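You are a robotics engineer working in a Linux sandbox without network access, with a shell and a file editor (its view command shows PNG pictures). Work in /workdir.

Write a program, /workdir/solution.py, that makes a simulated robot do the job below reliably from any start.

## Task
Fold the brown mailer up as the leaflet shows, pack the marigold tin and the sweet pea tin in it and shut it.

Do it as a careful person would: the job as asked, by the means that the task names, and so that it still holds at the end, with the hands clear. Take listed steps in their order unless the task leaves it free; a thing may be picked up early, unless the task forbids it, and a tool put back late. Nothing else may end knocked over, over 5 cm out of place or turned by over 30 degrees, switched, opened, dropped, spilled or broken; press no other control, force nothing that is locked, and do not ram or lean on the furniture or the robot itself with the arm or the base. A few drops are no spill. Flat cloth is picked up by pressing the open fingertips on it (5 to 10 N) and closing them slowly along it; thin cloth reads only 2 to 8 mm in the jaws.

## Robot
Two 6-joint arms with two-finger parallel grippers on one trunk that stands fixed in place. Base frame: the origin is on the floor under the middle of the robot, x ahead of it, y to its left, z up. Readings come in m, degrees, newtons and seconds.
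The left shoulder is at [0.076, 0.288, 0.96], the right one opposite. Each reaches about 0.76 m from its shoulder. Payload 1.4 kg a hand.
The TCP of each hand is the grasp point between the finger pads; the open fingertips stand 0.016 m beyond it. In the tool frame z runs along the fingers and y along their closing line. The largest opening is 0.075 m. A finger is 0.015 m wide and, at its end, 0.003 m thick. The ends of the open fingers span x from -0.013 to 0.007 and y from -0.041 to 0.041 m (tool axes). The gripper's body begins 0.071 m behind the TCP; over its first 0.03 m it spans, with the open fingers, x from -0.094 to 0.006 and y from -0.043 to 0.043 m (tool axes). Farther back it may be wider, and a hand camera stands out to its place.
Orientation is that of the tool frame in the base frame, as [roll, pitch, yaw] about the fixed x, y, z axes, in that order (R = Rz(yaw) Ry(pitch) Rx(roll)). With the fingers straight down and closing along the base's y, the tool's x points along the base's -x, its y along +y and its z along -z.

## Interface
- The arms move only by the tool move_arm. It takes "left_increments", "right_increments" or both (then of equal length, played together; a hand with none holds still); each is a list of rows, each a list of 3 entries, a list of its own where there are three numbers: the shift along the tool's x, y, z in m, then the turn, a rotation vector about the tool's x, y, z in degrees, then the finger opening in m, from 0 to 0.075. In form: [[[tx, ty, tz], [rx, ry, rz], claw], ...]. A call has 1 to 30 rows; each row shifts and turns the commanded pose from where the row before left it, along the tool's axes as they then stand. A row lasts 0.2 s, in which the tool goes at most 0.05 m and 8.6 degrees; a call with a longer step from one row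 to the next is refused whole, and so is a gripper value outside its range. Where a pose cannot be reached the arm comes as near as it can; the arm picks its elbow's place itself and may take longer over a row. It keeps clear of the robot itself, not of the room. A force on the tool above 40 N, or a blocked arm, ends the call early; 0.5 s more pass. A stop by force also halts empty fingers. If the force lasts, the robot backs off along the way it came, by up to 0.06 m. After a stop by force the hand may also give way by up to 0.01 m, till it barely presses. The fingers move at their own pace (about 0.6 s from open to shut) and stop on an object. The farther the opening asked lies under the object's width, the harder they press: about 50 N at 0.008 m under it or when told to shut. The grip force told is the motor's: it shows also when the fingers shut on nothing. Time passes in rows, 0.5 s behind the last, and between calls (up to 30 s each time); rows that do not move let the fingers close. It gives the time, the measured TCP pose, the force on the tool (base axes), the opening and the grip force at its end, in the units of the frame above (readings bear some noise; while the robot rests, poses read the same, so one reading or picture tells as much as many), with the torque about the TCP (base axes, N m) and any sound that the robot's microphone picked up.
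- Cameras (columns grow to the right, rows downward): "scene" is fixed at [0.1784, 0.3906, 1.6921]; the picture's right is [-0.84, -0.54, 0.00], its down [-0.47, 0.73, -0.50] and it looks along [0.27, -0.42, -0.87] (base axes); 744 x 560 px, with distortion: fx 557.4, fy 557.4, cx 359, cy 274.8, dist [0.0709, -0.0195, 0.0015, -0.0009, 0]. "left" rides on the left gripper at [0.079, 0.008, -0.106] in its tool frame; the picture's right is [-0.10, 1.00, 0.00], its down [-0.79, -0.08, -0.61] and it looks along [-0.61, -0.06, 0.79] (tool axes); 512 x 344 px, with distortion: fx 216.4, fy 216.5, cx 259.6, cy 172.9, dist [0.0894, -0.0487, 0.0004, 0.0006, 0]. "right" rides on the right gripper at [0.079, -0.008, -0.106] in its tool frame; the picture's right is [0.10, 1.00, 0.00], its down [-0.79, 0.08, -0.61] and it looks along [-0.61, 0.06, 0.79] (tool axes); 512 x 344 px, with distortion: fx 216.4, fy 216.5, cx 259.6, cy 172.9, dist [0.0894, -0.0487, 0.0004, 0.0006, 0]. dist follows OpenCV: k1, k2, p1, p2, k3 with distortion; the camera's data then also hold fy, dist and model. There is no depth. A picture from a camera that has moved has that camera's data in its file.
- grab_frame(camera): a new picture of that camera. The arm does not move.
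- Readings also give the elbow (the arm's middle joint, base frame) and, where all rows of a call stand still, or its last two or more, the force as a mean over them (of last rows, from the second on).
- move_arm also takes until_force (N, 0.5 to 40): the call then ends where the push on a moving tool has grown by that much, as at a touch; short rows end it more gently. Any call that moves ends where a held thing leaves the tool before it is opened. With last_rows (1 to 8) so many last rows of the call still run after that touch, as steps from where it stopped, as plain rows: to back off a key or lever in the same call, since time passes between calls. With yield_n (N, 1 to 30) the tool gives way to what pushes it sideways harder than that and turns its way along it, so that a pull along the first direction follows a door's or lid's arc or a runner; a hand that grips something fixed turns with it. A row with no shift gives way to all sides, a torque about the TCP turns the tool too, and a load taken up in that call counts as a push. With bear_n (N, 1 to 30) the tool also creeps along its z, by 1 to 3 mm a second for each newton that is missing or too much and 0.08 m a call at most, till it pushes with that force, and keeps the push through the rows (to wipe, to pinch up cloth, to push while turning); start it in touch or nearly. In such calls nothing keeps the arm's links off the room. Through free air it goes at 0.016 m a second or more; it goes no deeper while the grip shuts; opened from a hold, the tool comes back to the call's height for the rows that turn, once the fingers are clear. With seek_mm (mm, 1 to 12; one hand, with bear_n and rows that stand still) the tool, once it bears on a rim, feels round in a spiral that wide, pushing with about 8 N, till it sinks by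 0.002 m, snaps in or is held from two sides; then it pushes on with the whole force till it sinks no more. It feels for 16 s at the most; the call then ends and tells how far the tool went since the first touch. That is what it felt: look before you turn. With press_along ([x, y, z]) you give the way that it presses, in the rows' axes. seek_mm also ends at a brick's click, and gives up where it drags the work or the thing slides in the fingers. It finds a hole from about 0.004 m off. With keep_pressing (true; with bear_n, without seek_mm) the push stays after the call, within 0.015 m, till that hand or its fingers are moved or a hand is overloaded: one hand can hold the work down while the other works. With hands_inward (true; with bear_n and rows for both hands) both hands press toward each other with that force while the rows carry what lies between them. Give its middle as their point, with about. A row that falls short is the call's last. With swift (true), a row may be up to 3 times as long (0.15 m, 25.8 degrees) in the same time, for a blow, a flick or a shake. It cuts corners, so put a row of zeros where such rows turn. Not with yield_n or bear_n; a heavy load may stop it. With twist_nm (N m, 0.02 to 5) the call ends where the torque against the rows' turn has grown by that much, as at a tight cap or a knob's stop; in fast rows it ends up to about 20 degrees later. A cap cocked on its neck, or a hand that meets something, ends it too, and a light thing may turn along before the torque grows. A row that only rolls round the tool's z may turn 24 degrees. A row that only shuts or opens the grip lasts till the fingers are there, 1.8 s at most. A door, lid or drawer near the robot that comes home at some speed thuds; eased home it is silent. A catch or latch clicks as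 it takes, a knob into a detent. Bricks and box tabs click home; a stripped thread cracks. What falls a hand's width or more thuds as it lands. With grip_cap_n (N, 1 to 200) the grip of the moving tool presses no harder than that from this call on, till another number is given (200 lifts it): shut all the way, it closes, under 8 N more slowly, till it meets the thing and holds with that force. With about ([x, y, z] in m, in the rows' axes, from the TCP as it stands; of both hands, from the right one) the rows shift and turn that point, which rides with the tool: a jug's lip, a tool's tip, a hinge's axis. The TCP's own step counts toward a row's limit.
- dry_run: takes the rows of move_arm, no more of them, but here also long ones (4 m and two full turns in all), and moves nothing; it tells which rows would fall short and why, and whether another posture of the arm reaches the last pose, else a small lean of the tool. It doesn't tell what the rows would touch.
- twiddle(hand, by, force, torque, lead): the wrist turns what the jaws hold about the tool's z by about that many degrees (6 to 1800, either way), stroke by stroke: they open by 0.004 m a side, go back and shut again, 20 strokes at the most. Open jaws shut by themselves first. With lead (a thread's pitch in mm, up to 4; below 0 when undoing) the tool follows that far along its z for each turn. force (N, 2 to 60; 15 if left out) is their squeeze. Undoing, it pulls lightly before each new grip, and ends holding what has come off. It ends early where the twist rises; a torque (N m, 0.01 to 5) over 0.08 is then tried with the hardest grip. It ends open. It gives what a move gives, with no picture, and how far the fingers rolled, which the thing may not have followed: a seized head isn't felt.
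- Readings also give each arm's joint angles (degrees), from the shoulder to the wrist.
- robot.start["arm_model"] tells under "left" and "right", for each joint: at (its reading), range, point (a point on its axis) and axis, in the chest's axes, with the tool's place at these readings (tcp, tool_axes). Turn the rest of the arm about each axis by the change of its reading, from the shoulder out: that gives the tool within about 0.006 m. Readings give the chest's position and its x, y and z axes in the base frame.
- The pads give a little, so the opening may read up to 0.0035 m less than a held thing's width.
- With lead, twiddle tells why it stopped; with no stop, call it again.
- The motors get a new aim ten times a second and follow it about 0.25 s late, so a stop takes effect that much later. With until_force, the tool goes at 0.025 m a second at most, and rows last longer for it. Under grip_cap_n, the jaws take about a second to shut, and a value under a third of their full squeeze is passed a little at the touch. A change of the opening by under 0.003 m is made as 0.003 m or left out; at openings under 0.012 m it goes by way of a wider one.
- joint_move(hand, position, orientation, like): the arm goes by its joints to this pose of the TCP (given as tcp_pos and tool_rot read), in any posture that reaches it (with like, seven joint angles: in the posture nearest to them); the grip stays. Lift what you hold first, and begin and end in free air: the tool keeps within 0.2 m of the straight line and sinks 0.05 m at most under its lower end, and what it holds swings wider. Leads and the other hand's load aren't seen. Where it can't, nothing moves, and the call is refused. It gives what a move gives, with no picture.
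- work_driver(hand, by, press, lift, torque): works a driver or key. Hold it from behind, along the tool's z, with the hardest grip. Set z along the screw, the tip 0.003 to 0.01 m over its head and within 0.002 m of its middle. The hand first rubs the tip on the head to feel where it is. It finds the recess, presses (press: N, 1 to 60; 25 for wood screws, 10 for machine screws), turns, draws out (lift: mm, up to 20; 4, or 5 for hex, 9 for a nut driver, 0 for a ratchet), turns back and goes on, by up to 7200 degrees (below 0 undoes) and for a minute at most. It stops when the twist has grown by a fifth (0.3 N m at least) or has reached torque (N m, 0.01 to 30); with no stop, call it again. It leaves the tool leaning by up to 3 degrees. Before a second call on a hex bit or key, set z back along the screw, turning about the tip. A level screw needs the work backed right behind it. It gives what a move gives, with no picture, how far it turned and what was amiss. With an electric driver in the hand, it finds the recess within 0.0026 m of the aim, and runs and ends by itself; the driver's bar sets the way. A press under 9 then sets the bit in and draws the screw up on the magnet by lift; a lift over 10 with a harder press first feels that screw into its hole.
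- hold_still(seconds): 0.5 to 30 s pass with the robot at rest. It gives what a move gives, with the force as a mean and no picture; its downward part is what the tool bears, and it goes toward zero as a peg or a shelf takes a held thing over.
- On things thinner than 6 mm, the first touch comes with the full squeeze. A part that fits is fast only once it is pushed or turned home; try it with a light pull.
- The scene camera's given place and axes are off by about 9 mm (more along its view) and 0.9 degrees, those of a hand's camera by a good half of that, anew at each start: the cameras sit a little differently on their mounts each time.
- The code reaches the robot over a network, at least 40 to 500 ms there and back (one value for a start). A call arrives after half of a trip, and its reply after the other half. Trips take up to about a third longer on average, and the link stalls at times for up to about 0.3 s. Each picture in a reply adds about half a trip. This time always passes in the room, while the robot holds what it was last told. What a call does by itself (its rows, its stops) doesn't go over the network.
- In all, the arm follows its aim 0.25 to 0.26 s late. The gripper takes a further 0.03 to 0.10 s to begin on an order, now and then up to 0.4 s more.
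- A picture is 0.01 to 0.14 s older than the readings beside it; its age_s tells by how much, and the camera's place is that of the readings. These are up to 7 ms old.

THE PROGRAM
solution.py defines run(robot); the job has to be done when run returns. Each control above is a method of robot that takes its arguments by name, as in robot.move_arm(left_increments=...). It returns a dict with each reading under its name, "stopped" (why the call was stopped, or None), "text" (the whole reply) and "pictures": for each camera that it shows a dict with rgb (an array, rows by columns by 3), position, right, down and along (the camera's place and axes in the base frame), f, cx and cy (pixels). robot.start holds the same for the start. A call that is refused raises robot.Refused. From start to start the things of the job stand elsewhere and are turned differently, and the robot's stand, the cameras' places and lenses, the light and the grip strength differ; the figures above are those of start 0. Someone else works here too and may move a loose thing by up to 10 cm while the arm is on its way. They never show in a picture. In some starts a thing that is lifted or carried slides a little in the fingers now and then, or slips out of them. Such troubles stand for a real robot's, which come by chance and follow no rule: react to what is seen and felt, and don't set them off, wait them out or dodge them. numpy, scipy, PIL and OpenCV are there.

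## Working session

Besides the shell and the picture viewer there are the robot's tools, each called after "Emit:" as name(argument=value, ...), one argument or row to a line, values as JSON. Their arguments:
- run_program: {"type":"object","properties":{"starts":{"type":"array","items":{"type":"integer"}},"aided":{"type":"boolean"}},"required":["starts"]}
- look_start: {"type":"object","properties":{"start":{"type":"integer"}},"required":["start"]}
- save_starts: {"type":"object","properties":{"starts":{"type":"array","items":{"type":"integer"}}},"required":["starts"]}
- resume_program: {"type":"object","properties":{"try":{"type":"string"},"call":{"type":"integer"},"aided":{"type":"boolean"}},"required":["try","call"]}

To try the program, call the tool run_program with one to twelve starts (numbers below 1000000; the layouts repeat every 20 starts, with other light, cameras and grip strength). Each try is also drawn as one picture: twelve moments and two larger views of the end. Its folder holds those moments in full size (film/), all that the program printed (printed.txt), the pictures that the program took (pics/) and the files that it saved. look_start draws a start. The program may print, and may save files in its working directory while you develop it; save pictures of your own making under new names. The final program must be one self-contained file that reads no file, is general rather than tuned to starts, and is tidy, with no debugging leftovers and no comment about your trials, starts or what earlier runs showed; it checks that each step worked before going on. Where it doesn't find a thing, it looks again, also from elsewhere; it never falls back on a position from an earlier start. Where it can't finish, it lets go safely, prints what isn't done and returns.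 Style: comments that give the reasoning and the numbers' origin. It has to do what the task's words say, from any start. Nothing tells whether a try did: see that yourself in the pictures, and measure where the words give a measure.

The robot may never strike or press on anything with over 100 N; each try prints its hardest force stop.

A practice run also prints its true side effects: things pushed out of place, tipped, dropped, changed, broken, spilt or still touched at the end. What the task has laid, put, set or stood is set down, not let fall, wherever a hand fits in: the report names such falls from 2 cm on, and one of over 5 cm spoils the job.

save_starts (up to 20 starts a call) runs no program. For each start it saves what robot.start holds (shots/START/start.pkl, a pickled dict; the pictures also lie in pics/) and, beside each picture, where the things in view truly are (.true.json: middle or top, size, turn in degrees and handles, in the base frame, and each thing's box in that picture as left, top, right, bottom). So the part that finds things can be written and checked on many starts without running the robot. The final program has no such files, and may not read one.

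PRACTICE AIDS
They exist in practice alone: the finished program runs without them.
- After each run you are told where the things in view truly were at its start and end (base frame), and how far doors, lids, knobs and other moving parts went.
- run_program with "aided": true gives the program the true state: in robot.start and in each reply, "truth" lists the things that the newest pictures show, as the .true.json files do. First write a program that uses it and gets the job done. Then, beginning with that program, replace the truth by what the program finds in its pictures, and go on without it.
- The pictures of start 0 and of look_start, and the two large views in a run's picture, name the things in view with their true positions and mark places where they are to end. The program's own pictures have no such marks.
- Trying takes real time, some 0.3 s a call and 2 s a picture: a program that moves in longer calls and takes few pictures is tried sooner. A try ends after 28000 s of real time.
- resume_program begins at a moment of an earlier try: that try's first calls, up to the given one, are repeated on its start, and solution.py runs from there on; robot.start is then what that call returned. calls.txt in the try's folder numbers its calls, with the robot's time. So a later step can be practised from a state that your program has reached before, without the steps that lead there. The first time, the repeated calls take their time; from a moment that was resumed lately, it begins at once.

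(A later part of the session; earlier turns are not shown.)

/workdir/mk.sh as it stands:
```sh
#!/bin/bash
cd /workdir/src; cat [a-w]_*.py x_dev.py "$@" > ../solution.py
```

```bash
cd /workdir; cat src/n_job.py src/o_run.py src/x_dev.py src/z1.py
```

```text
class Folder(Mover):
    """How each stroke is played."""

    def prise(self, name, grip):
        """As the jaws close, the inner tip draws the card against the outer one, and then sticks and slips by turns.
        The roll has to begin while it sticks, and before it has got far onto the flap, which it would hold down."""
        grip.play("near", step=20, free=True)
        grip.arm.settle()
        grip.play("land", step=3)
        tilt = 3
        for notches in range(6, -2, -1):
            grip.play([prise_key(name, notches, max(0, (notches - 5) * NOTCH), tilt, press=22)], step=3)
            tilt += np.clip(0.2 * (grip.arm.grip - 7), -0.6, 0.6)       # at about 7 N, both tips bear alike
            if notches <= 1 and grip.arm.grip >= 8:
                break
        grip.play(prise_roll(name, notches), swing=5.5)
        grip.play("away", step=8)

    def wedge(self, grip):
        grip.play("near", step=15, free=True)
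        grip.arm.settle()
        grip.play("under", step=3)

    def overfold(self, grip, beyond):
        grip.play("over")
        grip.insist("over", beyond)
        grip.play("back")
        grip.play("away", step=12)

    def raise_wall(self, grip):
        self.wedge(grip)
        grip.play("rise")
        if grip.insist("rise", -5, -Z) > 9:      # higher up, the fingertip would fold the lid instead
            raise Trouble("the fingertip does not slide down the wall")
        self.overfold(grip, 4)      # under 7 N the arm bends by about that much, which its readings do not show

    def fold_ear(self, grip):
        grip.play("near", step=15, free=True)
        grip.arm.settle()
        self.overfold(grip, 3)

    def square_wall(self, grip):
        grip.take_hold()
        grip.play("right")
        grip.let_go()

    def raise_flap(self, grip):
        self.wedge(grip)
        grip.play("rise")
        grip.play("back")
        grip.play("away", step=12)

    def roll_flap(self, side, grip):
        grip.play("near", step=15, free=True)
        grip.play("over")
        grip.play("down", step=4)
        clicks = grip.arm.clicks
        grip.play("shut")
        grip.pinch("shut", 4)
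        for key in grip.stroke.runs["home"]:
            if grip.arm.clicks == clicks:
                grip.play([key])
        grip.play(grip.stroke.runs["away"][:1])
        grip.let_go()
        if grip.arm.clicks > clicks:
            self.clicked.add(side)

    def press_home(self, side, grip):
        clicks = grip.arm.clicks
        grip.play("near", step=15, free=True)
        grip.arm.settle()
        grip.play("press", step=3)
        grip.let_go()
        if grip.arm.clicks > clicks:
            self.clicked.add(side)

    def fold_wing(self, grip):
        grip.play("near", step=15, free=True)
        grip.arm.settle()
        grip.play("sweep")
        grip.play("shut")
        grip.pinch("shut", 50)
        grip.let_go()

    def bend_tuck(self, grip):
        grip.play("near", step=15, free=True)
        grip.pinch("shut", 15)
        grip.play("bend", step=10, swing=7)
        grip.play("back", step=10, swing=7)
        grip.let_go()

    def packing(self, name, angles):
        """The step that puts a tin down: at one end of the box, or well beside the tin that is already there."""
        u = next((-np.sign(u) * np.clip(68 - abs(u), 36, 47) for u, _, _ in self.packed.values()), 72 * TINS.index(name) - 36)
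        return Packing(angles, name, (u, -3), self)

    def reach_for(self, name, put):
        """Brings the open hand over a tin, and follows it if the hand's camera shows it elsewhere."""
        step = self.packing(name, self.angles)
        grip = lambda G: Grip(self, put.arm, pick_stroke(self.things[name], self.box, [(G, 0)]), G)
        for _ in range(3):
            G = step.pick(put, self.box, self)[1]
            if G is None:
                raise Trouble(f"the {name} is out of reach")
            grip(G).come()
            before = self.things.pop(name).place[:3, 3]
            now = self.note_tin(name, self.look(put.arm.hand), before[:2], 120)
            if now is None or name in self.packed:
                break
            if np.linalg.norm(now - before) < 12:
                return grip(G)
        raise Trouble(f"the {name} is not where it was")

    def set_down(self, grip):
        grip.pinching = True
        grip.come()
        grip.arm.settle()
        grip.play("near", step=10)
        grip.play("down", step=3)
        grip.arm.load = np.zeros((0, 3))
        grip.let_go()

    def pack(self, name, put):
        arm, pick = put.arm, self.reach_for(name, put)
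        holding = lambda: 2 * TIN_RADIUS - 12 < arm.gap < 2 * TIN_RADIUS + 5
        pick.play("near", step=15, free=True)
        arm.settle()
        pick.play("down")
        pick.pinch("down", 25)
        tin = self.things.pop(name)
        if not holding():
            pick.let_go()
            raise Trouble(f"the {name} was missed")
        arm.load = apply(inverse(arm.pose()) @ tin.place, ring(TIN_RADIUS, tin.height - TIN_HEIGHT))
        try:
            pick.play("away", step=12)
            put.pinching = True
            put.come()
            self.aim_at_box(arm)
        except Trouble:
            if holding():
                self.set_down(pick)
            raise
        finally:
            if not holding():
                arm.load = np.zeros((0, 3))
        if not holding():
            raise Trouble(f"the {name} has slipped out")
        self.set_down(put)
        self.note_tin(name, self.look(arm.hand), self.box[:2, 3], 120)

    def lower_lid(self, grip):
        grip.play("near", step=15, free=True)
        grip.play("draw")
        grip.play("away")

    def shut_lid(self, grip):
        grip.play("near", step=15, free=True)
        grip.arm.settle()
        grip.play("draw", step=5)
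        grip.play("press", step=4)
        grip.play("away", step=12)


# `done` is asked with the degrees that a fold may fall short by; `guesses` are the folds after a success and after usual failures;
# `before` are the folds at its beginning if all goes as expected.
Task = namedtuple("Task", "name done step work guesses before")
SIDES = ("left", "right")
ATTEMPTS = 8


class Job(Folder):
    """Always does the first thing that the pictures show to be still undone."""

    def __init__(self, robot):
        super().__init__(robot)
        self.tasks, self.clicked, self.passed = [], set(), set()
        self.list_tasks()

    def add(self, name, done, step, work, *guesses):
        before = {name: angle for task in self.tasks for guess in task.guesses[:1] for name, angle in guess.items()}
        self.tasks.append(Task(name, done, step, work, guesses, before))

    def past(self, *limits):
        """A test for any one of some folds, or of sums of folds, being past its angle."""
        return lambda ease: any(sum(self.angles.get(name, 0) for name in names) > angle - ease for *names, angle in limits)

    def list_tasks(self):
        """In the leaflet's order, after the four free edges have been prised off the table."""
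        for name, *roots in (("left inner", "left outer"), ("right inner", "right outer"), ("front", "front"), ("tuck", "back", "lid")):
            self.add(f"prise the {name} flap", self.past((name, 9), (*roots, 25)), partial(prise_step, name),
                     partial(self.prise, name), {name: 12})
        ears = lambda wall: {f"{side} {wall} ear": -38 for side in SIDES}
        wings = {f"{side} wing": 0 for side in SIDES}
        self.add("straighten the lid", lambda ease: self.angles.get("back", 0) > 55 or self.angles.get("lid", 0) < 35,
                 straighten_step, self.bend_tuck, {"back": 26, "lid": -3, "tuck": 3})
        self.add("raise the back wall", self.past(("back", 83), ("left back ear", 15)), partial(wall_step, "back"), self.raise_wall,
                 {"back": 92, "lid": -7, "tuck": 10, **wings, **ears("back")}, {"back": 16, "lid": 90, "tuck": -10})
        self.add("raise the front wall", self.past(("front", 83), ("left front ear", 15)), partial(wall_step, "front"), self.raise_wall,
                 {"front": 95, **ears("front")})
        for side, wall in product(SIDES, ("back", "front")):
            name = f"{side} {wall} ear"
            self.add(f"fold the {name} in", self.past((name, 68), (f"{side} outer", 25)), partial(ear_step, name),
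                     self.fold_ear, {name: 85})
        for wall in ("back", "front"):
            self.add(f"square the {wall} wall", lambda ease, wall=wall: self.square(wall), partial(square_step, wall),
                     self.square_wall, {wall: 89})
        for side in SIDES:      # an outer wall only stays up once its inner wall has latched
            self.add(f"raise the {side} flap", self.past((f"{side} outer", 30), (f"{side} top", f"{side} inner", HOOKED + 8)),
                     partial(flap_step, side), self.raise_flap, side_angles(side, 48, 10, 15))
            self.add(f"roll the {side} flap in", lambda ease, side=side: self.stands(side), partial(roll_step, side),
                     partial(self.roll_flap, side), side_angles(side, 90, 90, 90), side_angles(side, 55, 42, 62))
            self.add(f"press the {side} side home", lambda ease, side=side: f"{side} inner" in self.locked,
                     partial(home_step, side), partial(self.press_home, side), side_angles(side, 90, 90, 90))
        for side in SIDES:
            self.add(f"fold the {side} wing", self.past((f"{side} wing", 92), ("lid", 15)), partial(wing_step, side),
                     self.fold_wing, {f"{side} wing": 97, "lid": -5})
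        self.add("bend the tuck", self.past(("tuck", 42), ("lid", 15)), tuck_step, self.bend_tuck, {"lid": -23, "tuck": 49})
        for name in TINS:
            self.add(f"pack the {name}", lambda ease, name=name: name in self.packed, partial(self.packing, name),
                     partial(self.pack, name))
        self.add("lower the lid", self.past(("lid", 15)), lower_step, self.lower_lid, {"lid": 26, "tuck": 50})
        self.add("shut the lid", self.past(("lid", 84)), lid_step, self.shut_lid,
                 {"lid": 90, "tuck": 90, "left wing": 92, "right wing": 92}, {"lid": 50, "tuck": 60})

    def undone(self):
        """Each attempt makes a task 1 degree easier. Folds are seen to about 2 degrees, so one that has passed gets 4 more."""
        return [task for task in self.tasks if not task.done(len(self.tried[task.name]) + 4 * (task.name in self.passed))]

    def attempt(self, task, later):
        try:
            grip, holder = self.arrange(task, later)
        finally:
            self.tried[task.name].append(placement(self.box))
        self.begin(grip, holder)
        self.guesses = list(task.guesses)
        task.work(grip)
        if holder:
            holder.let_go()

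    def square(self, wall):
        """A side flap only rolls over the ears and latches if their wall stands at 86 degrees or more. Then it holds it."""
        return self.angles.get(wall, 0) > 86.5 - len(self.tried[f"square the {wall} wall"]) or any(map(self.stands, SIDES))

    def stands(self, side):
        outer, top, inner = (self.angles.get(f"{side} {part}", 0) for part in ("outer", "top", "inner"))
        return outer > 80 and (side in self.clicked or outer + top + inner > 235)

    def take_stock(self):
        """A side counts as latched when it stands and its tabs have clicked, or have been pressed on twice.
        Once both are, they hold the front and the back wall square as well."""
        for arm in self.arms.values():
            self.withdraw(arm)
        self.inspect()
        for side in SIDES:
            if self.stands(side) and (side in self.clicked or len(self.tried[f"press the {side} side home"]) > 1):
                both = all(f"{other} inner" in self.locked for other in SIDES if other != side)
                self.locked.update({name: 90 for name in side_angles(side, 90, 90, 90) if both or side in name})
        self.angles.update(self.locked)
        for name in TINS:
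            if name not in self.things and name not in self.packed:
                self.seek_tin(name, [self.look("scene")])

    def finish(self):
        self.survey()
        while self.undone():
            task, *later = self.undone()
            self.passed.update(earlier.name for earlier in self.tasks[:self.tasks.index(task)])
            if len(self.tried[task.name]) == ATTEMPTS:
                raise Trouble(f"{ATTEMPTS} attempts to {task.name} have failed")
            try:
                self.attempt(task, later)
            except Trouble as trouble:
                print(f"Could not {task.name}: {trouble}.")
            self.take_stock()

    def stand_clear(self):
        """Lowers what a hand may still hold till it rests, lets go, and takes both hands away."""
        for arm in self.arms.values():
            if len(arm.load):
                with suppress(Trouble):
                    arm.move(raised(arm.goal(), TABLE - apply(arm.goal(), arm.load)[:, 2].min()), step=5, until_force=15)
                arm.load = np.zeros((0, 3))
                arm.move(arm.pose(), 75)
            self.withdraw(arm)
        for arm in self.arms.values():
            with suppress(Trouble):
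                self.park(arm)


def run(robot):
    job = Job(robot)
    try:
        job.finish()
    except (Trouble, robot.Refused) as trouble:
        print(f"Stopped: {trouble}. Not done: {', '.join(task.name for task in job.undone())}.")
    job.stand_clear()
import pickle, base64, zlib
np.set_printoptions(precision=1, suppress=True, linewidth=200)
class Spy:
    def __init__(s, robot): s.r=robot; s.start=robot.start; s.Refused=robot.Refused; s.n=0; s.log=[]; s.pics=[]; s.truth={}; s.arms={}; s.note(robot.start); s.tag=''
    def note(s, r):
        s.now={t['name'].replace('brown mailer ',''):t for t in r.get('truth') or []}; s.truth.update(s.now)
    def __getattr__(s, name):
        f=getattr(s.r,name)
        def g(**kw):
            r=f(**kw); s.n+=1; s.note(r)
            for l in r.get('text','').split('\n'):
                if any(w in l.lower() for w in('click','thud','sound','heard','crack')): say('  ['+l[:60].replace('heard: ','')+']')
            if name=='grab_frame':
                s.pics.append(dict(cam=kw['camera'],tag=s.tag,n=s.n,pic=r['pictures'][kw['camera']],truth=dict(s.truth),fresh=list(s.now),arms={h:dict(q=a.q.copy(),told=a.told.copy(),T=a.pose(),gap=a.gap,mount=getattr(a,'mount',None)) for h,a in s.arms.items()}))
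            elif name!='dry_run':
                s.log.append(dict(n=s.n,name=name,kw={k:v for k,v in kw.items() if 'incr' not in k},hand=[k[:-11] for k in kw if 'incr' in k],cmd={h:a.command.copy() for h,a in s.arms.items()},aim={h:a.aim.copy() for h,a in s.arms.items()},way={h:a.way.copy() for h,a in s.arms.items()},r={k:v for k,v in r.items() if k not in('truth','text','pictures')}))
            return r
        return g
    def angles(s):
        return ' '.join('%s=%.0f'%(''.join(w[0] for w in n.split()),t['now']) for n,t in s.now.items() if 'now' in t and abs(t['now'])>.5)
    def box(s):
        m=s.truth['brown mailer']; return pose([m['centre'][0]*1e3,m['centre'][1]*1e3,740],turn(Z,s.yaw()))
    def yaw(s):
        y=s.truth['brown mailer']['yaw']; ys=[y]
        for n,o in(('back wall',0),('front wall',180),('left outer wall',-90),('right outer wall',90),('lid',0),('tuck flap',0)):
            if n in s.now: a=s.now[n]['axis']; ys.append(y+(np.degrees(np.arctan2(a[1],a[0]))+o-y+180)%360-180)
        return np.median(ys)
    def save(s):
        pickle.dump(s.pics,open('log.pkl','wb')); pickle.dump(s.log,open('mov.pkl','wb'))
def hand(yaw=0, lean=(0,0)):
    return from_rotvec([-lean[1],lean[0],0])@turn(Z,yaw)@np.diag([-1.,1,-1])
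def tip(p,R,pt=(0,0,16)): return pose(np.array(p,float)-R@np.array(pt,float),R)
def checkpoint(R,name,obj):
    arms={h:{k:v for k,v in a.__dict__.items() if k not in('robot','chain','partner')}|{'chain':a.chain.__dict__} for h,a in R.arms.items()}
    pickle.dump(dict(n=R.n,arms=arms,obj=obj,truth=R.truth),open('ck_%s.pkl'%name,'wb')); print('CK',name,R.n)
def restore(robot):
    ck=pickle.loads(zlib.decompress(base64.b64decode(CK))); R=Spy(robot); R.n=ck['n']; R.truth={**ck['truth'],**R.truth}
    for h,d in ck['arms'].items():
        a=Arm.__new__(Arm); a.__dict__.update(d); a.robot=R; a.refused=getattr(a,'refused',[]); a.push=np.r_[a.push,0,0,0][:6]; a.chain=Chain.__new__(Chain); a.chain.__dict__.update(d['chain']); R.arms[h]=a
    R.arms['left'].partner=R.arms['right']; R.arms['right'].partner=R.arms['left']
    return R,ck['obj']
def snap(R,cam,tag=''):
    R.tag=tag; return R.grab_frame(camera=cam)['pictures'][cam]


import time, traceback
class W: pass
TN={'front':'front wall','back':'back wall','lid':'lid','tuck':'tuck flap'}
for s_ in('left','right'): TN.update({s_+' outer':s_+' outer wall',s_+' top':s_+' wall top',s_+' inner':s_+' inner wall',s_+' wing':s_+' lid wing',s_+' front ear':s_+' front ear',s_+' back ear':s_+' back ear'})
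def short(n): return ''.join(w[0] for w in n.split() if w!='the')
LOG=[]
def say(*a): LOG.append(' '.join(map(str,a)))
def ints(v): return ','.join('%.0f'%x for x in v)
_agree=agreement
def agreement(*a): W.agree=r=_agree(*a); return r
_choose=Stroke.choose
class Dev(Job):
    HELP=False; ev=[]; K=None; last={}; stop=None; cks=()
    def mock(B): return hasattr(type(B.robot.r),'mock')
    def aided(B): return 'brown mailer' in B.robot.truth
    def true(B): R=B.robot; return B.K@R.box(),{n:R.truth[t]['now'] for n,t in TN.items() if t in R.truth}
    def look(B,camera):
        v=Job.look(B,camera); B.robot.pics[-1].update(camera=v.camera,doubt=B.doubts[camera],cast=v.cast); return v
    def survey(B):
        Job.survey(B)
        if B.mock(): B.edge=B.box[0,3]-125
        B.K=B.box@inverse(B.robot.box()) if B.aided() else None
        say('survey',B.robot.n,ints(placement(B.box)),'edge %.0f'%B.edge,*[short(n)+' '+ints(placement(t.place)) for n,t in B.things.items()],'scene',B.doubts['scene'][0])
    def event(B,kind,f):
        e=dict(kind=kind,box=B.box,angles=dict(B.angles),guesses=list(B.guesses),trail=list(B.trail),locked=dict(B.locked),things=deepcopy(B.things),edge=B.edge,first=len(B.robot.pics),n=B.robot.n,task=B.task); B.ev.append(e); bad=None
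        try: f()
        except Trouble as t: bad=t
        e.update(last=len(B.robot.pics),got=(B.box,dict(B.angles)),agree=W.agree,true=B.true() if B.K is not None else None); return e,bad
    def inspect(B):
        if B.mock():
            M=B.robot.r; M.box=B.box; M.angles.update(B.guesses[0] if B.guesses else {}); B.clicked|=set(SIDES); B.angles={n:np.float64(a) for n,a in {**M.angles,**B.locked}.items()}; B.guesses=[]; B.trail=[]
            return
        e,bad=B.event('inspect',lambda:Job.inspect(B)); o=[]
        if e['true']:
            box,A=e['true']; d=placement(inverse(box)@B.box); err={n:B.angles.get(n,0)-a for n,a in A.items() if TN[n] in B.robot.now}
            for s_ in SIDES:
                if s_+' top' in err and s_+' inner' in err: err[s_+' inner']+=err.pop(s_+' top')
            o=['%s=%.0f'%(short(n),a) for n,a in A.items() if abs(a-B.last.get(n,0))>3 and not B.last.update({n:a})]+['|']+['%s%+.0f'%(short(n),x) for n,x in err.items() if abs(x)>5]
            if abs(d*[1,1,3]).max()>10: o.append('d'+ints(d))
            if B.robot.truth['brown mailer']['tilt']: o.append('TILT%s'%B.robot.truth['brown mailer']['tilt'])
            if B.HELP and not B.mock() and (bad or max(map(abs,err.values()),default=0)>12 or abs(d*[1,1,3]).max()>25):
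                o.append('HELP'); B.angles={n:a for n,a in A.items() if n in B.angles}|B.locked; B.guesses=[]; B.trail=[]; bad=None; B.box=box if abs(d*[1,1,3]).max()>12 else B.box
        else: o=['%s=%.0f'%(short(n),a) for n,a in B.angles.items() if abs(a-B.last.get(n,0))>4 and not B.last.update({n:a})]
        slid=haul(placement(e['box']),placement(B.box))
        say(' ',len(B.ev)-1,'%.2f'%W.agree[0]+'*'*((e['last']-e['first'])//3-1),*o,'slid%.0f'%slid if slid>12 else '')
        if bad: raise bad
    def aim_at_box(B,arm):
        if B.mock(): return
        e,bad=B.event('aim',lambda:Job.aim_at_box(B,arm)); d=haul(placement(e['box']),placement(B.box))
        if W.agree[0]<.5 or d>8: say('  aim',len(B.ev)-1,'%.2f/%.0f'%W.agree,'%.0f'%d)
        if bad and not(B.HELP and e['true'] and haul(placement(e['true'][0]),placement(B.box))<25): raise bad
    def slide_toward(B,goal): say('  to',ints(goal)); Job.slide_toward(B,goal)
    def note_tin(B,name,view,near,span):
        if B.mock() and B.task.startswith('pack') and span==120 and np.allclose(near,B.box[:2,3]): B.packed[name]=vec(72*TINS.index(name)-36,0,0); return
        r=Job.note_tin(B,name,view,near,span)
        if B.task: say('  tin',None if r is None else ints(B.packed.get(name,r)[:2]))
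        return r
    def attempt(B,task,later):
        B.task=task.name; R=B.robot; save_state(B); say('%d %s'%(R.n,short(task.name)))
        if B.stop and B.stop(task): raise KeyboardInterrupt
        try: Job.attempt(B,task,later)
        except Trouble as t: say('  !',str(t)[:110],[f.name for f in traceback.extract_tb(t.__traceback__)][2:5]); raise
    def begin(B,grip,holder=None):
        say('  '+grip.arm.hand[0],'%.0f'%np.degrees(np.arccos(-grip.G[2,2]))+'~%d'%B.leeway*bool(B.leeway)); return Job.begin(B,grip,holder)
def save_state(B):
    d={k:v for k,v in B.__dict__.items() if k not in('robot','arms','tasks','charts','stop','ev','survey')}; R=B.robot
    arms={h:{k:v for k,v in a.__dict__.items() if k not in('robot','chain','partner')}|{'chain':a.chain.__dict__} for h,a in B.arms.items()}
    d['things']={n:t.__dict__ for n,t in B.things.items()}; W.states[R.n]=pickle.dumps(dict(n=R.n,arms=arms,obj=d,truth=R.truth))
def thing(d): t=Thing.__new__(Thing); t.__dict__.update(d); return t
from copy import deepcopy
W.states={}
def make(robot):
    if 'CK' in globals():
        R,d=restore(robot); B=Dev.__new__(Dev); B.leeway=0; B.passed=set(); B.__dict__.update(d); B.robot=R; B.arms=R.arms; B.things={n:thing(t) for n,t in d['things'].items()}; B.charts={}; B.tasks=[]; B.list_tasks(); B.survey=lambda:None
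    else: R=Spy(robot); B=Dev(R); R.arms=B.arms; B.task=''; B.last={}
    B.ev=[]; return R,B
def run(robot):
    R,B=make(robot); t=time.process_time(); end='DONE'
    if 'setup' in globals(): setup(B)
    try:
        with redirect_stdout(out:=io.StringIO()):
            try: B.finish()
            except (Trouble,robot.Refused) as e: end='STOP %s'%e
            B.stand_clear()
    except KeyboardInterrupt: end='halted'
    except Exception as e: end='CRASH %r %s'%(e,[(f.name,f.line[:80]) for f in traceback.extract_tb(e.__traceback__)][-3:])
    open('out.txt','w').write(out.getvalue())
    for e in B.ev: e['things']={n:t.__dict__ for n,t in e['things'].items()}
    R.save(); pickle.dump(B.ev,open('ev.pkl','wb')); pickle.dump(W.states,open('states.pkl','wb'))
    open('story.txt','w').write(''.join((' ;'+l[1:] if l[0]==' ' else '\n'+l).rstrip() for l in LOG).replace(';  ',';').replace('; ',';')+'\n'+end+'\n')
    print(end,R.n,'calls, cpu %.0f'%(time.process_time()-t),'again:',{short(k):len(v) for k,v in B.tried.items() if len(v)>1},'help',sum('HELP' in l for l in LOG))
import io
from contextlib import redirect_stdout
```

```bash
cd /workdir; ./mk.sh z1.py; grep -n "HELP=" solution.py | head -2; grep -c "CK=" solution.py
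```

```text
2557:    HELP=False; ev=[]; K=None; last={}; stop=None; cks=()
0
```

Emit:
run_program(
  starts=[40,41,42,43,44,45,46,47,50,53,56,59],
  aided=true,
)

```text
start 40: the program ran to its end; ended at 2636 s after 982 calls; force stops 1, the hardest at 40 N; side effects: marigold tin was let fall 3 cm into its place; picture: runs/088_start40/film.png
truly, at the start (base frame, m): brown mailer middle [0.374, 0.116, 0.741], turned -60.0 degrees; marigold tin middle [0.531, -0.302, 0.764], turned 38.0 degrees; brown mailer inside top [0.378, 0.118, 0.742], turned -60.0 degrees; sweet pea tin middle [0.469, -0.234, 0.764], turned 47.0 degrees; brown mailer front wall middle [0.306, 0.077, 0.741], turned to 0.0 degrees (shut 90.0, open 0.0); brown mailer left front ear middle [0.254, 0.17, 0.741], turned to -0.0 degrees (shut 90.0, open 0.0); brown mailer left outer wall middle [0.319, 0.213, 0.741], turned to -0.0 degrees (shut 90.0, open 0.0); brown mailer left wall top middle [0.304, 0.238, 0.741], turned to 0.0 degrees (shut 90.0, open 0.0); brown mailer back wall middle [0.443, 0.156, 0.741], turned to -0.0 degrees (shut 90.0, open 0.0); brown mailer left inner wall middle [0.291, 0.262, 0.741], turned to 0.0 degrees (shut 90.0, open 0.0); brown mailer right front ear middle [0.36, -0.015, 0.741], turned to -0.0 degrees (shut 90.0, open 0.0); brown mailer left back ear middle [0.389, 0.247, 0.741], turned to 0.0 degrees (shut 90.0, open 0.0); brown mailer right outer wall middle [0.43, 0.019, 0.741], turned to -0.0 degrees (shut 90.0, open 0.0); brown mailer right wall top middle [0.444, -0.006, 0.741], turned to 0.0 degrees (shut 90.0, open 0.0); brown mailer right back ear middle [0.495, 0.062, 0.741], turned to 0.0 degrees (shut 90.0, open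 0.0); brown mailer right inner wall middle [0.458, -0.03, 0.741], turned to 0.0 degrees (shut 90.0, open 0.0)
truly, at the end (base frame, m): brown mailer middle [0.346, 0.05, 0.741], turned 69.0 degrees; marigold tin middle [0.571, -0.192, 0.753], turned 155.0 degrees; brown mailer inside top [0.342, 0.051, 0.742], turned 69.0 degrees; sweet pea tin middle [0.469, -0.234, 0.764], turned 47.0 degrees; seed tin board middle [0.5, -0.268, 0.745], turned 42.0 degrees; brown mailer right lid wing middle [0.318, 0.141, 0.85], turned to 96.3 degrees (shut 90.0, open 0.0); brown mailer right back ear middle [0.347, 0.139, 0.766], turned to 89.5 degrees (shut 90.0, open 0.0); brown mailer right wall top middle [0.375, 0.128, 0.793], turned to 87.6 degrees (shut 90.0, open 0.0); brown mailer right outer wall middle [0.376, 0.13, 0.767], turned to 89.5 degrees (shut 90.0, open 0.0); brown mailer right inner wall middle [0.374, 0.126, 0.768], turned to 92.4 degrees (shut 90.0, open 0.0); brown mailer tuck flap middle [0.267, 0.079, 0.91], turned to 51.0 degrees (shut 90.0, open 0.0)
truly, parts that move: brown mailer front wall turns from 90 (shut) to 0 (open) degrees: 0 at the start, 0 to 162 on the way, 89.6 at the end; brown mailer left front ear turns from 90 (shut) to 0 (open) degrees: -0 at the start, -71.6 to 167.1 on the way, 89.5 at the end; brown mailer left outer wall turns from 90 (shut) to 0 (open) degrees: -0 at the start, -0.1 to 90.5 on the way, 89.5 at the end; brown mailer left wall top turns from 90 (shut) to 0 (open) degrees: 0 at the start, 0 to 103.6 on the way, 90.8 at the end; brown mailer back wall turns from 90 (shut) to 0 (open) degrees: -0 at the start, -0 to 163.2 on the way, 89.1 at the end; brown mailer left inner wall turns from 90 (shut) to 0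 (open) degrees: 0 at the start, -0.3 to 108.7 on the way, 89 at the end; brown mailer right front ear turns from 90 (shut) to 0 (open) degrees: -0 at the start, -71.6 to 159.3 on the way, 89.5 at the end; brown mailer left back ear turns from 90 (shut) to 0 (open) degrees: 0 at the start, -73.7 to 163.9 on the way, 89.5 at the end
STOP the marigold tin is nowhere to be seen 982 calls, cpu 376 again: {'rfw': 3, 'rlf': 2, 'plsh': 2, 'flw': 2, 'frw': 2} help 0

start 41: the program ran to its end; ended at 750 s after 294 calls; force stops 0; side effects: none; picture: runs/088_start41/film.png
truly, at the start (base frame, m): brown mailer middle [0.205, 0.174, 0.741], turned -76.0 degrees; marigold tin middle [0.243, -0.078, 0.764], turned -97.0 degrees; brown mailer inside top [0.209, 0.175, 0.742], turned -76.0 degrees; sweet pea tin middle [0.335, -0.082, 0.764], turned -88.0 degrees; brown mailer lid middle [0.358, 0.212, 0.741], turned to -0.0 degrees (shut 90.0, open 0.0); brown mailer back wall middle [0.282, 0.193, 0.741], turned to -0.0 degrees (shut 90.0, open 0.0); brown mailer left lid wing middle [0.337, 0.306, 0.741], turned to 0.0 degrees (shut 90.0, open 0.0); brown mailer left back ear middle [0.255, 0.296, 0.741], turned to 0.0 degrees (shut 90.0, open 0.0); brown mailer tuck flap middle [0.431, 0.23, 0.741], turned to -0.0 degrees (shut 90.0, open 0.0); brown mailer left outer wall middle [0.178, 0.283, 0.741], turned to -0.0 degrees (shut 90.0, open 0.0); brown mailer right lid wing middle [0.383, 0.118, 0.741], turned to 0.0 degrees (shut 90.0, open 0.0); brown mailer left wall top middle [0.172, 0.31, 0.741], turned to 0.0 degrees (shut 90.0, open 0.0); brown mailer right back ear middle [0.306, 0.089, 0.741], turned to 0.0 degrees (shut 90.0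, open 0.0); brown mailer left inner wall middle [0.165, 0.338, 0.741], turned to 0.0 degrees (shut 90.0, open 0.0); brown mailer right outer wall middle [0.232, 0.065, 0.741], turned to -0.0 degrees (shut 90.0, open 0.0); brown mailer front wall middle [0.128, 0.155, 0.741], turned to 0.0 degrees (shut 90.0, open 0.0)
truly, at the end (base frame, m): brown mailer middle [0.296, 0.099, 0.741], turned -52.0 degrees; marigold tin middle [0.249, -0.098, 0.764], turned -122.0 degrees; brown mailer inside top [0.299, 0.102, 0.742], turned -52.0 degrees; sweet pea tin middle [0.332, -0.135, 0.764], turned -112.0 degrees; brown mailer left lid wing middle [0.361, 0.274, 0.741], turned to 0.1 degrees (shut 90.0, open 0.0); yellow t-shirt middle [0.61, -0.306, 0.768], its own corners (two of the hem, then the upper outer ends) [[0.547, -0.288, 0.742], [0.576, -0.375, 0.742], [0.606, -0.402, 0.741], [0.566, -0.224, 0.741]], the middle of its top edge [0.71, -0.327, 0.742], 20% lying open; brown mailer left back ear middle [0.29, 0.231, 0.741], turned to 0.1 degrees (shut 90.0, open 0.0); brown mailer left inner wall middle [0.191, 0.231, 0.745], turned to 8.5 degrees (shut 90.0, open 0.0); brown mailer tuck flap middle [0.478, 0.244, 0.747], turned to 14.3 degrees (shut 90.0, open 0.0); brown mailer left wall top middle [0.209, 0.209, 0.741], turned to 0.5 degrees (shut 90.0, open 0.0); brown mailer lid middle [0.419, 0.198, 0.741], turned to 0.0 degrees (shut 90.0, open 0.0); brown mailer left outer wall middle [0.226, 0.187, 0.741], turned to 0.0 degrees (shut 90.0, open 0.0); seed tin board middle [0.289, -0.122, 0.745], turned -120.0 degrees; brown mailer back wall middle [0.358, 0.149, 0.741], turned to -0.1 degrees (shut 90.0, open 0.0)
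truly, parts that move: brown mailer lid turns from 90 (shut) to 0 (open) degrees: -0 at the start, -0 to 0.3 on the way, 0 at the end; brown mailer back wall turns from 90 (shut) to 0 (open) degrees: -0 at the start, -0.2 to -0 on the way, -0.1 at the end; brown mailer left lid wing turns from 90 (shut) to 0 (open) degrees: 0 at the start, 0 to 0.1 on the way, 0.1 at the end; brown mailer left back ear turns from 90 (shut) to 0 (open) degrees: 0 at the start, -0.1 to 0.1 on the way, 0.1 at the end; brown mailer tuck flap turns from 90 (shut) to 0 (open) degrees: -0 at the start, -0 to 14.3 on the way, 14.3 at the end; brown mailer left outer wall turns from 90 (shut) to 0 (open) degrees: -0 at the start, -0.1 to 0.1 on the way, 0 at the end; brown mailer right lid wing turns from 90 (shut) to 0 (open) degrees: 0 at the start, 0 to 0.1 on the way, 0.1 at the end; brown mailer left wall top turns from 90 (shut) to 0 (open) degrees: 0 at the start, 0 to 9.9 on the way, 0.5 at the end
STOP no hand can get a view 294 calls, cpu 124 again: {'prif': 2} help 0

start 42: the program ran to its end; ended at 2159 s after 713 calls; force stops 0; side effects: none; picture: runs/088_start42/film.png
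truly, at the start (base frame, m): brown mailer middle [0.29, 0.258, 0.741], turned -86.0 degrees; marigold tin middle [0.412, -0.043, 0.764], turned 90.0 degrees; brown mailer inside top [0.294, 0.259, 0.742], turned -86.0 degrees; sweet pea tin middle [0.32, -0.05, 0.764], turned 99.0 degrees; brown mailer left outer wall middle [0.282, 0.37, 0.741], turned to -0.0 degrees (shut 90.0, open 0.0); brown mailer left wall top middle [0.28, 0.398, 0.741], turned to 0.0 degrees (shut 90.0, open 0.0); brown mailer left inner wall middle [0.278, 0.426, 0.741], turned to 0.0 degrees (shut 90.0, open 0.0); brown mailer left back ear middle [0.36, 0.371, 0.741], turned to 0.0 degrees (shut 90.0, open 0.0); brown mailer left front ear middle [0.204, 0.359, 0.741], turned to -0.0 degrees (shut 90.0, open 0.0); brown mailer back wall middle [0.369, 0.264, 0.741], turned to -0.0 degrees (shut 90.0, open 0.0); brown mailer front wall middle [0.211, 0.253, 0.741], turned to 0.0 degrees (shut 90.0, open 0.0); brown mailer left lid wing middle [0.442, 0.367, 0.741], turned to 0.0 degrees (shut 90.0, open 0.0); brown mailer lid middle [0.447, 0.27, 0.741], turned to -0.0 degrees (shut 90.0, open 0.0); brown mailer right outer wall middle [0.298, 0.147, 0.741], turned to -0.0 degrees (shut 90.0, open 0.0); brown mailer right back ear middle [0.375, 0.158, 0.741], turned to 0.0 degrees (shut 90.0, open 0.0); brown mailer right front ear middle [0.22, 0.146, 0.741], turned to -0.0 degrees (shut 90.0, open 0.0)
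truly, at the end (base frame, m): brown mailer middle [0.233, 0.234, 0.741], turned -146.0 degrees; marigold tin middle [0.412, -0.043, 0.764], turned 90.0 degrees; brown mailer inside top [0.235, 0.23, 0.742], turned -146.0 degrees; sweet pea tin middle [0.32, -0.05, 0.764], turned 99.0 degrees; brown mailer left inner wall middle [0.342, 0.306, 0.807], turned to 17.5 degrees (shut 90.0, open 0.0); brown mailer left wall top middle [0.336, 0.302, 0.78], turned to 11.1 degrees (shut 90.0, open 0.0); brown mailer left front ear middle [0.285, 0.305, 0.765], turned to 90.4 degrees (shut 90.0, open 0.0); brown mailer left outer wall middle [0.32, 0.291, 0.76], turned to 45.8 degrees (shut 90.0, open 0.0); brown mailer left lid wing middle [0.347, 0.236, 0.847], turned to 0.3 degrees (shut 90.0, open 0.0); brown mailer front wall middle [0.203, 0.278, 0.767], turned to 89.8 degrees (shut 90.0, open 0.0); brown mailer left back ear middle [0.32, 0.255, 0.766], turned to 88.2 degrees (shut 90.0, open 0.0); brown mailer tuck flap middle [0.269, 0.179, 0.92], turned to 12.4 degrees (shut 90.0, open 0.0); brown mailer lid middle [0.267, 0.183, 0.845], turned to -6.1 degrees (shut 90.0, open 0.0); brown mailer back wall middle [0.263, 0.189, 0.767], turned to 88.8 degrees (shut 90.0, open 0.0); brown mailer right lid wing middle [0.186, 0.129, 0.847], turned to -0.7 degrees (shut 90.0, open 0.0); brown mailer right back ear middle [0.178, 0.16, 0.766], turned to 81.4 degrees (shut 90.0, open 0.0)
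truly, parts that move: brown mailer left outer wall turns from 90 (shut) to 0 (open) degrees: -0 at the start, -0 to 90.5 on the way, 45.8 at the end; brown mailer left wall top turns from 90 (shut) to 0 (open) degrees: 0 at the start, -0.4 to 28.6 on the way, 11.1 at the end; brown mailer left inner wall turns from 90 (shut) to 0 (open) degrees: 0 at the start, -0.4 to 38.4 on the way, 17.5 at the end; brown mailer left back ear turns from 90 (shut) to 0 (open) degrees: 0 at the start, -72.6 to 162.8 on the way, 88.2 at the end; brown mailer left front ear turns from 90 (shut) to 0 (open) degrees: -0 at the start, -72.7 to 171.2 on the way, 90.4 at the end; brown mailer back wall turns from 90 (shut) to 0 (open) degrees: -0 at the start, -0.1 to 162.6 on the way, 88.8 at the end; brown mailer front wall turns from 90 (shut) to 0 (open) degrees: 0 at the start, 0 to 162.7 on the way, 89.8 at the end; brown mailer left lid wing turns from 90 (shut) to 0 (open) degrees: 0 at the start, 0 to 0.3 on the way, 0.3 at the end
STOP 8 attempts to roll the left flap in have failed 713 calls, cpu 387 again: {'prif': 4, 'sbw': 2, 'rlfi': 8} help 0

start 43: the program ran to its end; ended at 1885 s after 700 calls; force stops 0; side effects: none; picture: runs/088_start43/film.png
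truly, at the start (base frame, m): brown mailer middle [0.391, 0.16, 0.741], turned -121.0 degrees; marigold tin middle [0.411, -0.24, 0.764], turned -61.0 degrees; brown mailer inside top [0.394, 0.158, 0.742], turned -121.0 degrees; sweet pea tin middle [0.488, -0.19, 0.764], turned -53.0 degrees; brown mailer right front ear middle [0.269, 0.109, 0.741], turned to -0.0 degrees (shut 90.0, open 0.0); brown mailer right outer wall middle [0.333, 0.064, 0.741], turned to -0.0 degrees (shut 90.0, open 0.0); brown mailer right wall top middle [0.318, 0.04, 0.741], turned to 0.0 degrees (shut 90.0, open 0.0); brown mailer front wall middle [0.323, 0.201, 0.741], turned to 0.0 degrees (shut 90.0, open 0.0); brown mailer right inner wall middle [0.304, 0.016, 0.741], turned to 0.0 degrees (shut 90.0, open 0.0); brown mailer right back ear middle [0.402, 0.029, 0.741], turned to 0.0 degrees (shut 90.0, open 0.0); brown mailer back wall middle [0.459, 0.119, 0.741], turned to -0.0 degrees (shut 90.0, open 0.0); brown mailer left front ear middle [0.379, 0.292, 0.741], turned to -0.0 degrees (shut 90.0, open 0.0); brown mailer left outer wall middle [0.448, 0.256, 0.741], turned to -0.0 degrees (shut 90.0, open 0.0); brown mailer right lid wing middle [0.478, -0.005, 0.741], turned to 0.0 degrees (shut 90.0, open 0.0); brown mailer lid middle [0.526, 0.079, 0.741], turned to -0.0 degrees (shut 90.0, open 0.0); brown mailer left back ear middle [0.512, 0.212, 0.741], turned to 0.0 degrees (shut 90.0, open 0.0)
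truly, at the end (base frame, m): brown mailer middle [0.331, 0.12, 0.741], turned -150.0 degrees; marigold tin middle [0.411, -0.24, 0.764], turned -61.0 degrees; brown mailer inside top [0.333, 0.117, 0.742], turned -150.0 degrees; sweet pea tin middle [0.488, -0.19, 0.764], turned -53.0 degrees; brown mailer left front ear middle [0.389, 0.19, 0.766], turned to 85.5 degrees (shut 90.0, open 0.0); brown mailer left inner wall middle [0.446, 0.187, 0.806], turned to 16.6 degrees (shut 90.0, open 0.0); brown mailer front wall middle [0.303, 0.167, 0.767], turned to 88.1 degrees (shut 90.0, open 0.0); brown mailer left wall top middle [0.438, 0.183, 0.78], turned to 11.2 degrees (shut 90.0, open 0.0); seed tin board middle [0.45, -0.215, 0.745], turned -57.0 degrees; brown mailer left outer wall middle [0.421, 0.173, 0.759], turned to 44.6 degrees (shut 90.0, open 0.0)
truly, parts that move: brown mailer right front ear turns from 90 (shut) to 0 (open) degrees: -0 at the start, -74.3 to 164.3 on the way, 85.4 at the end; brown mailer right outer wall turns from 90 (shut) to 0 (open) degrees: -0 at the start, -0.1 to 1.3 on the way, 0.7 at the end; brown mailer right wall top turns from 90 (shut) to 0 (open) degrees: 0 at the start, 0 to 13.4 on the way, 0.2 at the end; brown mailer front wall turns from 90 (shut) to 0 (open) degrees: 0 at the start, 0 to 163.7 on the way, 88.1 at the end; brown mailer right inner wall turns from 90 (shut) to 0 (open) degrees: 0 at the start, -0.5 to 38.4 on the way, 13.6 at the end; brown mailer right back ear turns from 90 (shut) to 0 (open) degrees: 0 at the start, -72.8 to 158.2 on the way, 81 at the end; brown mailer back wall turns from 90 (shut) to 0 (open) degrees: -0 at the start, -0.1 to 163 on the way, 77.6 at the end; brown mailer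 left front ear turns from 90 (shut) to 0 (open) degrees: -0 at the start, -74.3 to 161.9 on the way, 85.5 at the end
STOP 8 attempts to square the back wall have failed 700 calls, cpu 261 again: {'prif': 2, 'sbw': 8, 'rlfi': 2} help 0

start 44: the program ran to its end; ended at 2701 s after 957 calls; force stops 0; side effects: none; picture: runs/088_start44/film.png
truly, at the start (base frame, m): brown mailer middle [0.36, 0.143, 0.741], turned -116.0 degrees; marigold tin middle [0.485, -0.129, 0.764], turned 65.0 degrees; brown mailer inside top [0.363, 0.141, 0.742], turned -116.0 degrees; sweet pea tin middle [0.399, -0.095, 0.764], turned 73.0 degrees; brown mailer front wall middle [0.289, 0.178, 0.741], turned to 0.0 degrees (shut 90.0, open 0.0); brown mailer right front ear middle [0.242, 0.082, 0.741], turned to -0.0 degrees (shut 90.0, open 0.0); brown mailer left front ear middle [0.337, 0.273, 0.741], turned to -0.0 degrees (shut 90.0, open 0.0); brown mailer right outer wall middle [0.31, 0.043, 0.741], turned to -0.0 degrees (shut 90.0, open 0.0); brown mailer left outer wall middle [0.409, 0.243, 0.741], turned to -0.0 degrees (shut 90.0, open 0.0); brown mailer right wall top middle [0.297, 0.017, 0.741], turned to 0.0 degrees (shut 90.0, open 0.0); brown mailer left wall top middle [0.422, 0.269, 0.741], turned to 0.0 degrees (shut 90.0, open 0.0); brown mailer back wall middle [0.431, 0.108, 0.741], turned to -0.0 degrees (shut 90.0, open 0.0); brown mailer right inner wall middle [0.285, -0.008, 0.741], turned to 0.0 degrees (shut 90.0, open 0.0); brown mailer left inner wall middle [0.434, 0.294, 0.741], turned to 0.0 degrees (shut 90.0, open 0.0); brown mailer right back ear middle [0.382, 0.013, 0.741], turned to 0.0 degrees (shut 90.0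, open 0.0); brown mailer left back ear middle [0.477, 0.204, 0.741], turned to 0.0 degrees (shut 90.0, open 0.0)
truly, at the end (base frame, m): brown mailer right wall top middle [0.264, 0.183, 0.793], turned to 88.2 degrees (shut 90.0, open 0.0); brown mailer right outer wall middle [0.262, 0.184, 0.767], turned to 89.5 degrees (shut 90.0, open 0.0); brown mailer right inner wall middle [0.266, 0.181, 0.768], turned to 91.8 degrees (shut 90.0, open 0.0); brown mailer right lid wing middle [0.271, 0.177, 0.772], turned to 97.8 degrees (shut 90.0, open 0.0); brown mailer front wall middle [0.361, 0.16, 0.767], turned to 89.6 degrees (shut 90.0, open 0.0); brown mailer tuck flap middle [0.359, 0.159, 0.766], turned to 88.0 degrees (shut 90.0, open 0.0); brown mailer lid middle [0.322, 0.122, 0.791], turned to 91.5 degrees (shut 90.0, open 0.0)
truly, parts that move: brown mailer front wall turns from 90 (shut) to 0 (open) degrees: 0 at the start, 0 to 163.1 on the way, 89.6 at the end; brown mailer right front ear turns from 90 (shut) to 0 (open) degrees: -0 at the start, -73.1 to 162.5 on the way, 89.5 at the end; brown mailer left front ear turns from 90 (shut) to 0 (open) degrees: -0 at the start, -73.1 to 163.9 on the way, 89.5 at the end; brown mailer right outer wall turns from 90 (shut) to 0 (open) degrees: -0 at the start, -0.1 to 90.5 on the way, 89.5 at the end; brown mailer left outer wall turns from 90 (shut) to 0 (open) degrees: -0 at the start, -0.1 to 90.5 on the way, 89.5 at the end; brown mailer right wall top turns from 90 (shut) to 0 (open) degrees: 0 at the start, -0.3 to 101.8 on the way, 88.2 at the end; brown mailer left wall top turns from 90 (shut) to 0 (open) degrees: 0 at the start, -0.4 to 100.2 on the way, 90.7 at the end; brown mailer back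 wall turns from 90 (shut) to 0 (open) degrees: -0 at the start, -0.1 to 162.6 on the way, 90.8 at the end
DONE 957 calls, cpu 338 again: {} help 0

start 45: the program ran to its end; ended at 947 s after 303 calls; force stops 0; side effects: none; picture: runs/088_start45/film.png
truly, at the start (base frame, m): brown mailer middle [0.336, 0.158, 0.741], turned -87.0 degrees; marigold tin middle [0.469, -0.187, 0.764], turned 33.0 degrees; brown mailer inside top [0.34, 0.158, 0.742], turned -87.0 degrees; sweet pea tin middle [0.414, -0.113, 0.764], turned 41.0 degrees; brown mailer front wall middle [0.257, 0.153, 0.741], turned to 0.0 degrees (shut 90.0, open 0.0); brown mailer left front ear middle [0.252, 0.26, 0.741], turned to -0.0 degrees (shut 90.0, open 0.0); brown mailer left outer wall middle [0.329, 0.269, 0.741], turned to -0.0 degrees (shut 90.0, open 0.0); brown mailer back wall middle [0.415, 0.162, 0.741], turned to -0.0 degrees (shut 90.0, open 0.0); brown mailer right front ear middle [0.264, 0.047, 0.741], turned to -0.0 degrees (shut 90.0, open 0.0); brown mailer right outer wall middle [0.342, 0.046, 0.741], turned to -0.0 degrees (shut 90.0, open 0.0); brown mailer left wall top middle [0.328, 0.298, 0.741], turned to 0.0 degrees (shut 90.0, open 0.0); brown mailer right wall top middle [0.344, 0.018, 0.741], turned to 0.0 degrees (shut 90.0, open 0.0); brown mailer left back ear middle [0.408, 0.269, 0.741], turned to 0.0 degrees (shut 90.0, open 0.0); brown mailer right back ear middle [0.42, 0.056, 0.741], turned to 0.0 degrees (shut 90.0, open 0.0); brown mailer left inner wall middle [0.326, 0.325, 0.741], turned to 0.0 degrees (shut 90.0, open 0.0); brown mailer right inner wall middle [0.346, -0.01, 0.741], turned to 0.0 degrees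 (shut 90.0, open 0.0)
truly, at the end (base frame, m): brown mailer middle [0.51, 0.222, 0.741], turned -62.0 degrees; marigold tin middle [0.469, -0.187, 0.764], turned 33.0 degrees; brown mailer inside top [0.514, 0.224, 0.742], turned -62.0 degrees; sweet pea tin middle [0.414, -0.113, 0.764], turned 41.0 degrees; brown mailer left inner wall middle [0.432, 0.37, 0.747], turned to 14.1 degrees (shut 90.0, open 0.0); brown mailer left lid wing middle [0.497, 0.324, 0.846], turned to 0.2 degrees (shut 90.0, open 0.0); brown mailer left wall top middle [0.445, 0.346, 0.741], turned to -0.0 degrees (shut 90.0, open 0.0); brown mailer left outer wall middle [0.458, 0.321, 0.741], turned to 0.0 degrees (shut 90.0, open 0.0); brown mailer left front ear middle [0.392, 0.28, 0.746], turned to 0.0 degrees (shut 90.0, open 0.0); brown mailer left back ear middle [0.519, 0.342, 0.767], turned to -36.5 degrees (shut 90.0, open 0.0); brown mailer tuck flap middle [0.521, 0.228, 0.914], turned to 22.9 degrees (shut 90.0, open 0.0); brown mailer lid middle [0.542, 0.239, 0.844], turned to 4.6 degrees (shut 90.0, open 0.0); brown mailer back wall middle [0.555, 0.246, 0.767], turned to 97.3 degrees (shut 90.0, open 0.0); brown mailer front wall middle [0.441, 0.185, 0.746], turned to 10.9 degrees (shut 90.0, open 0.0)
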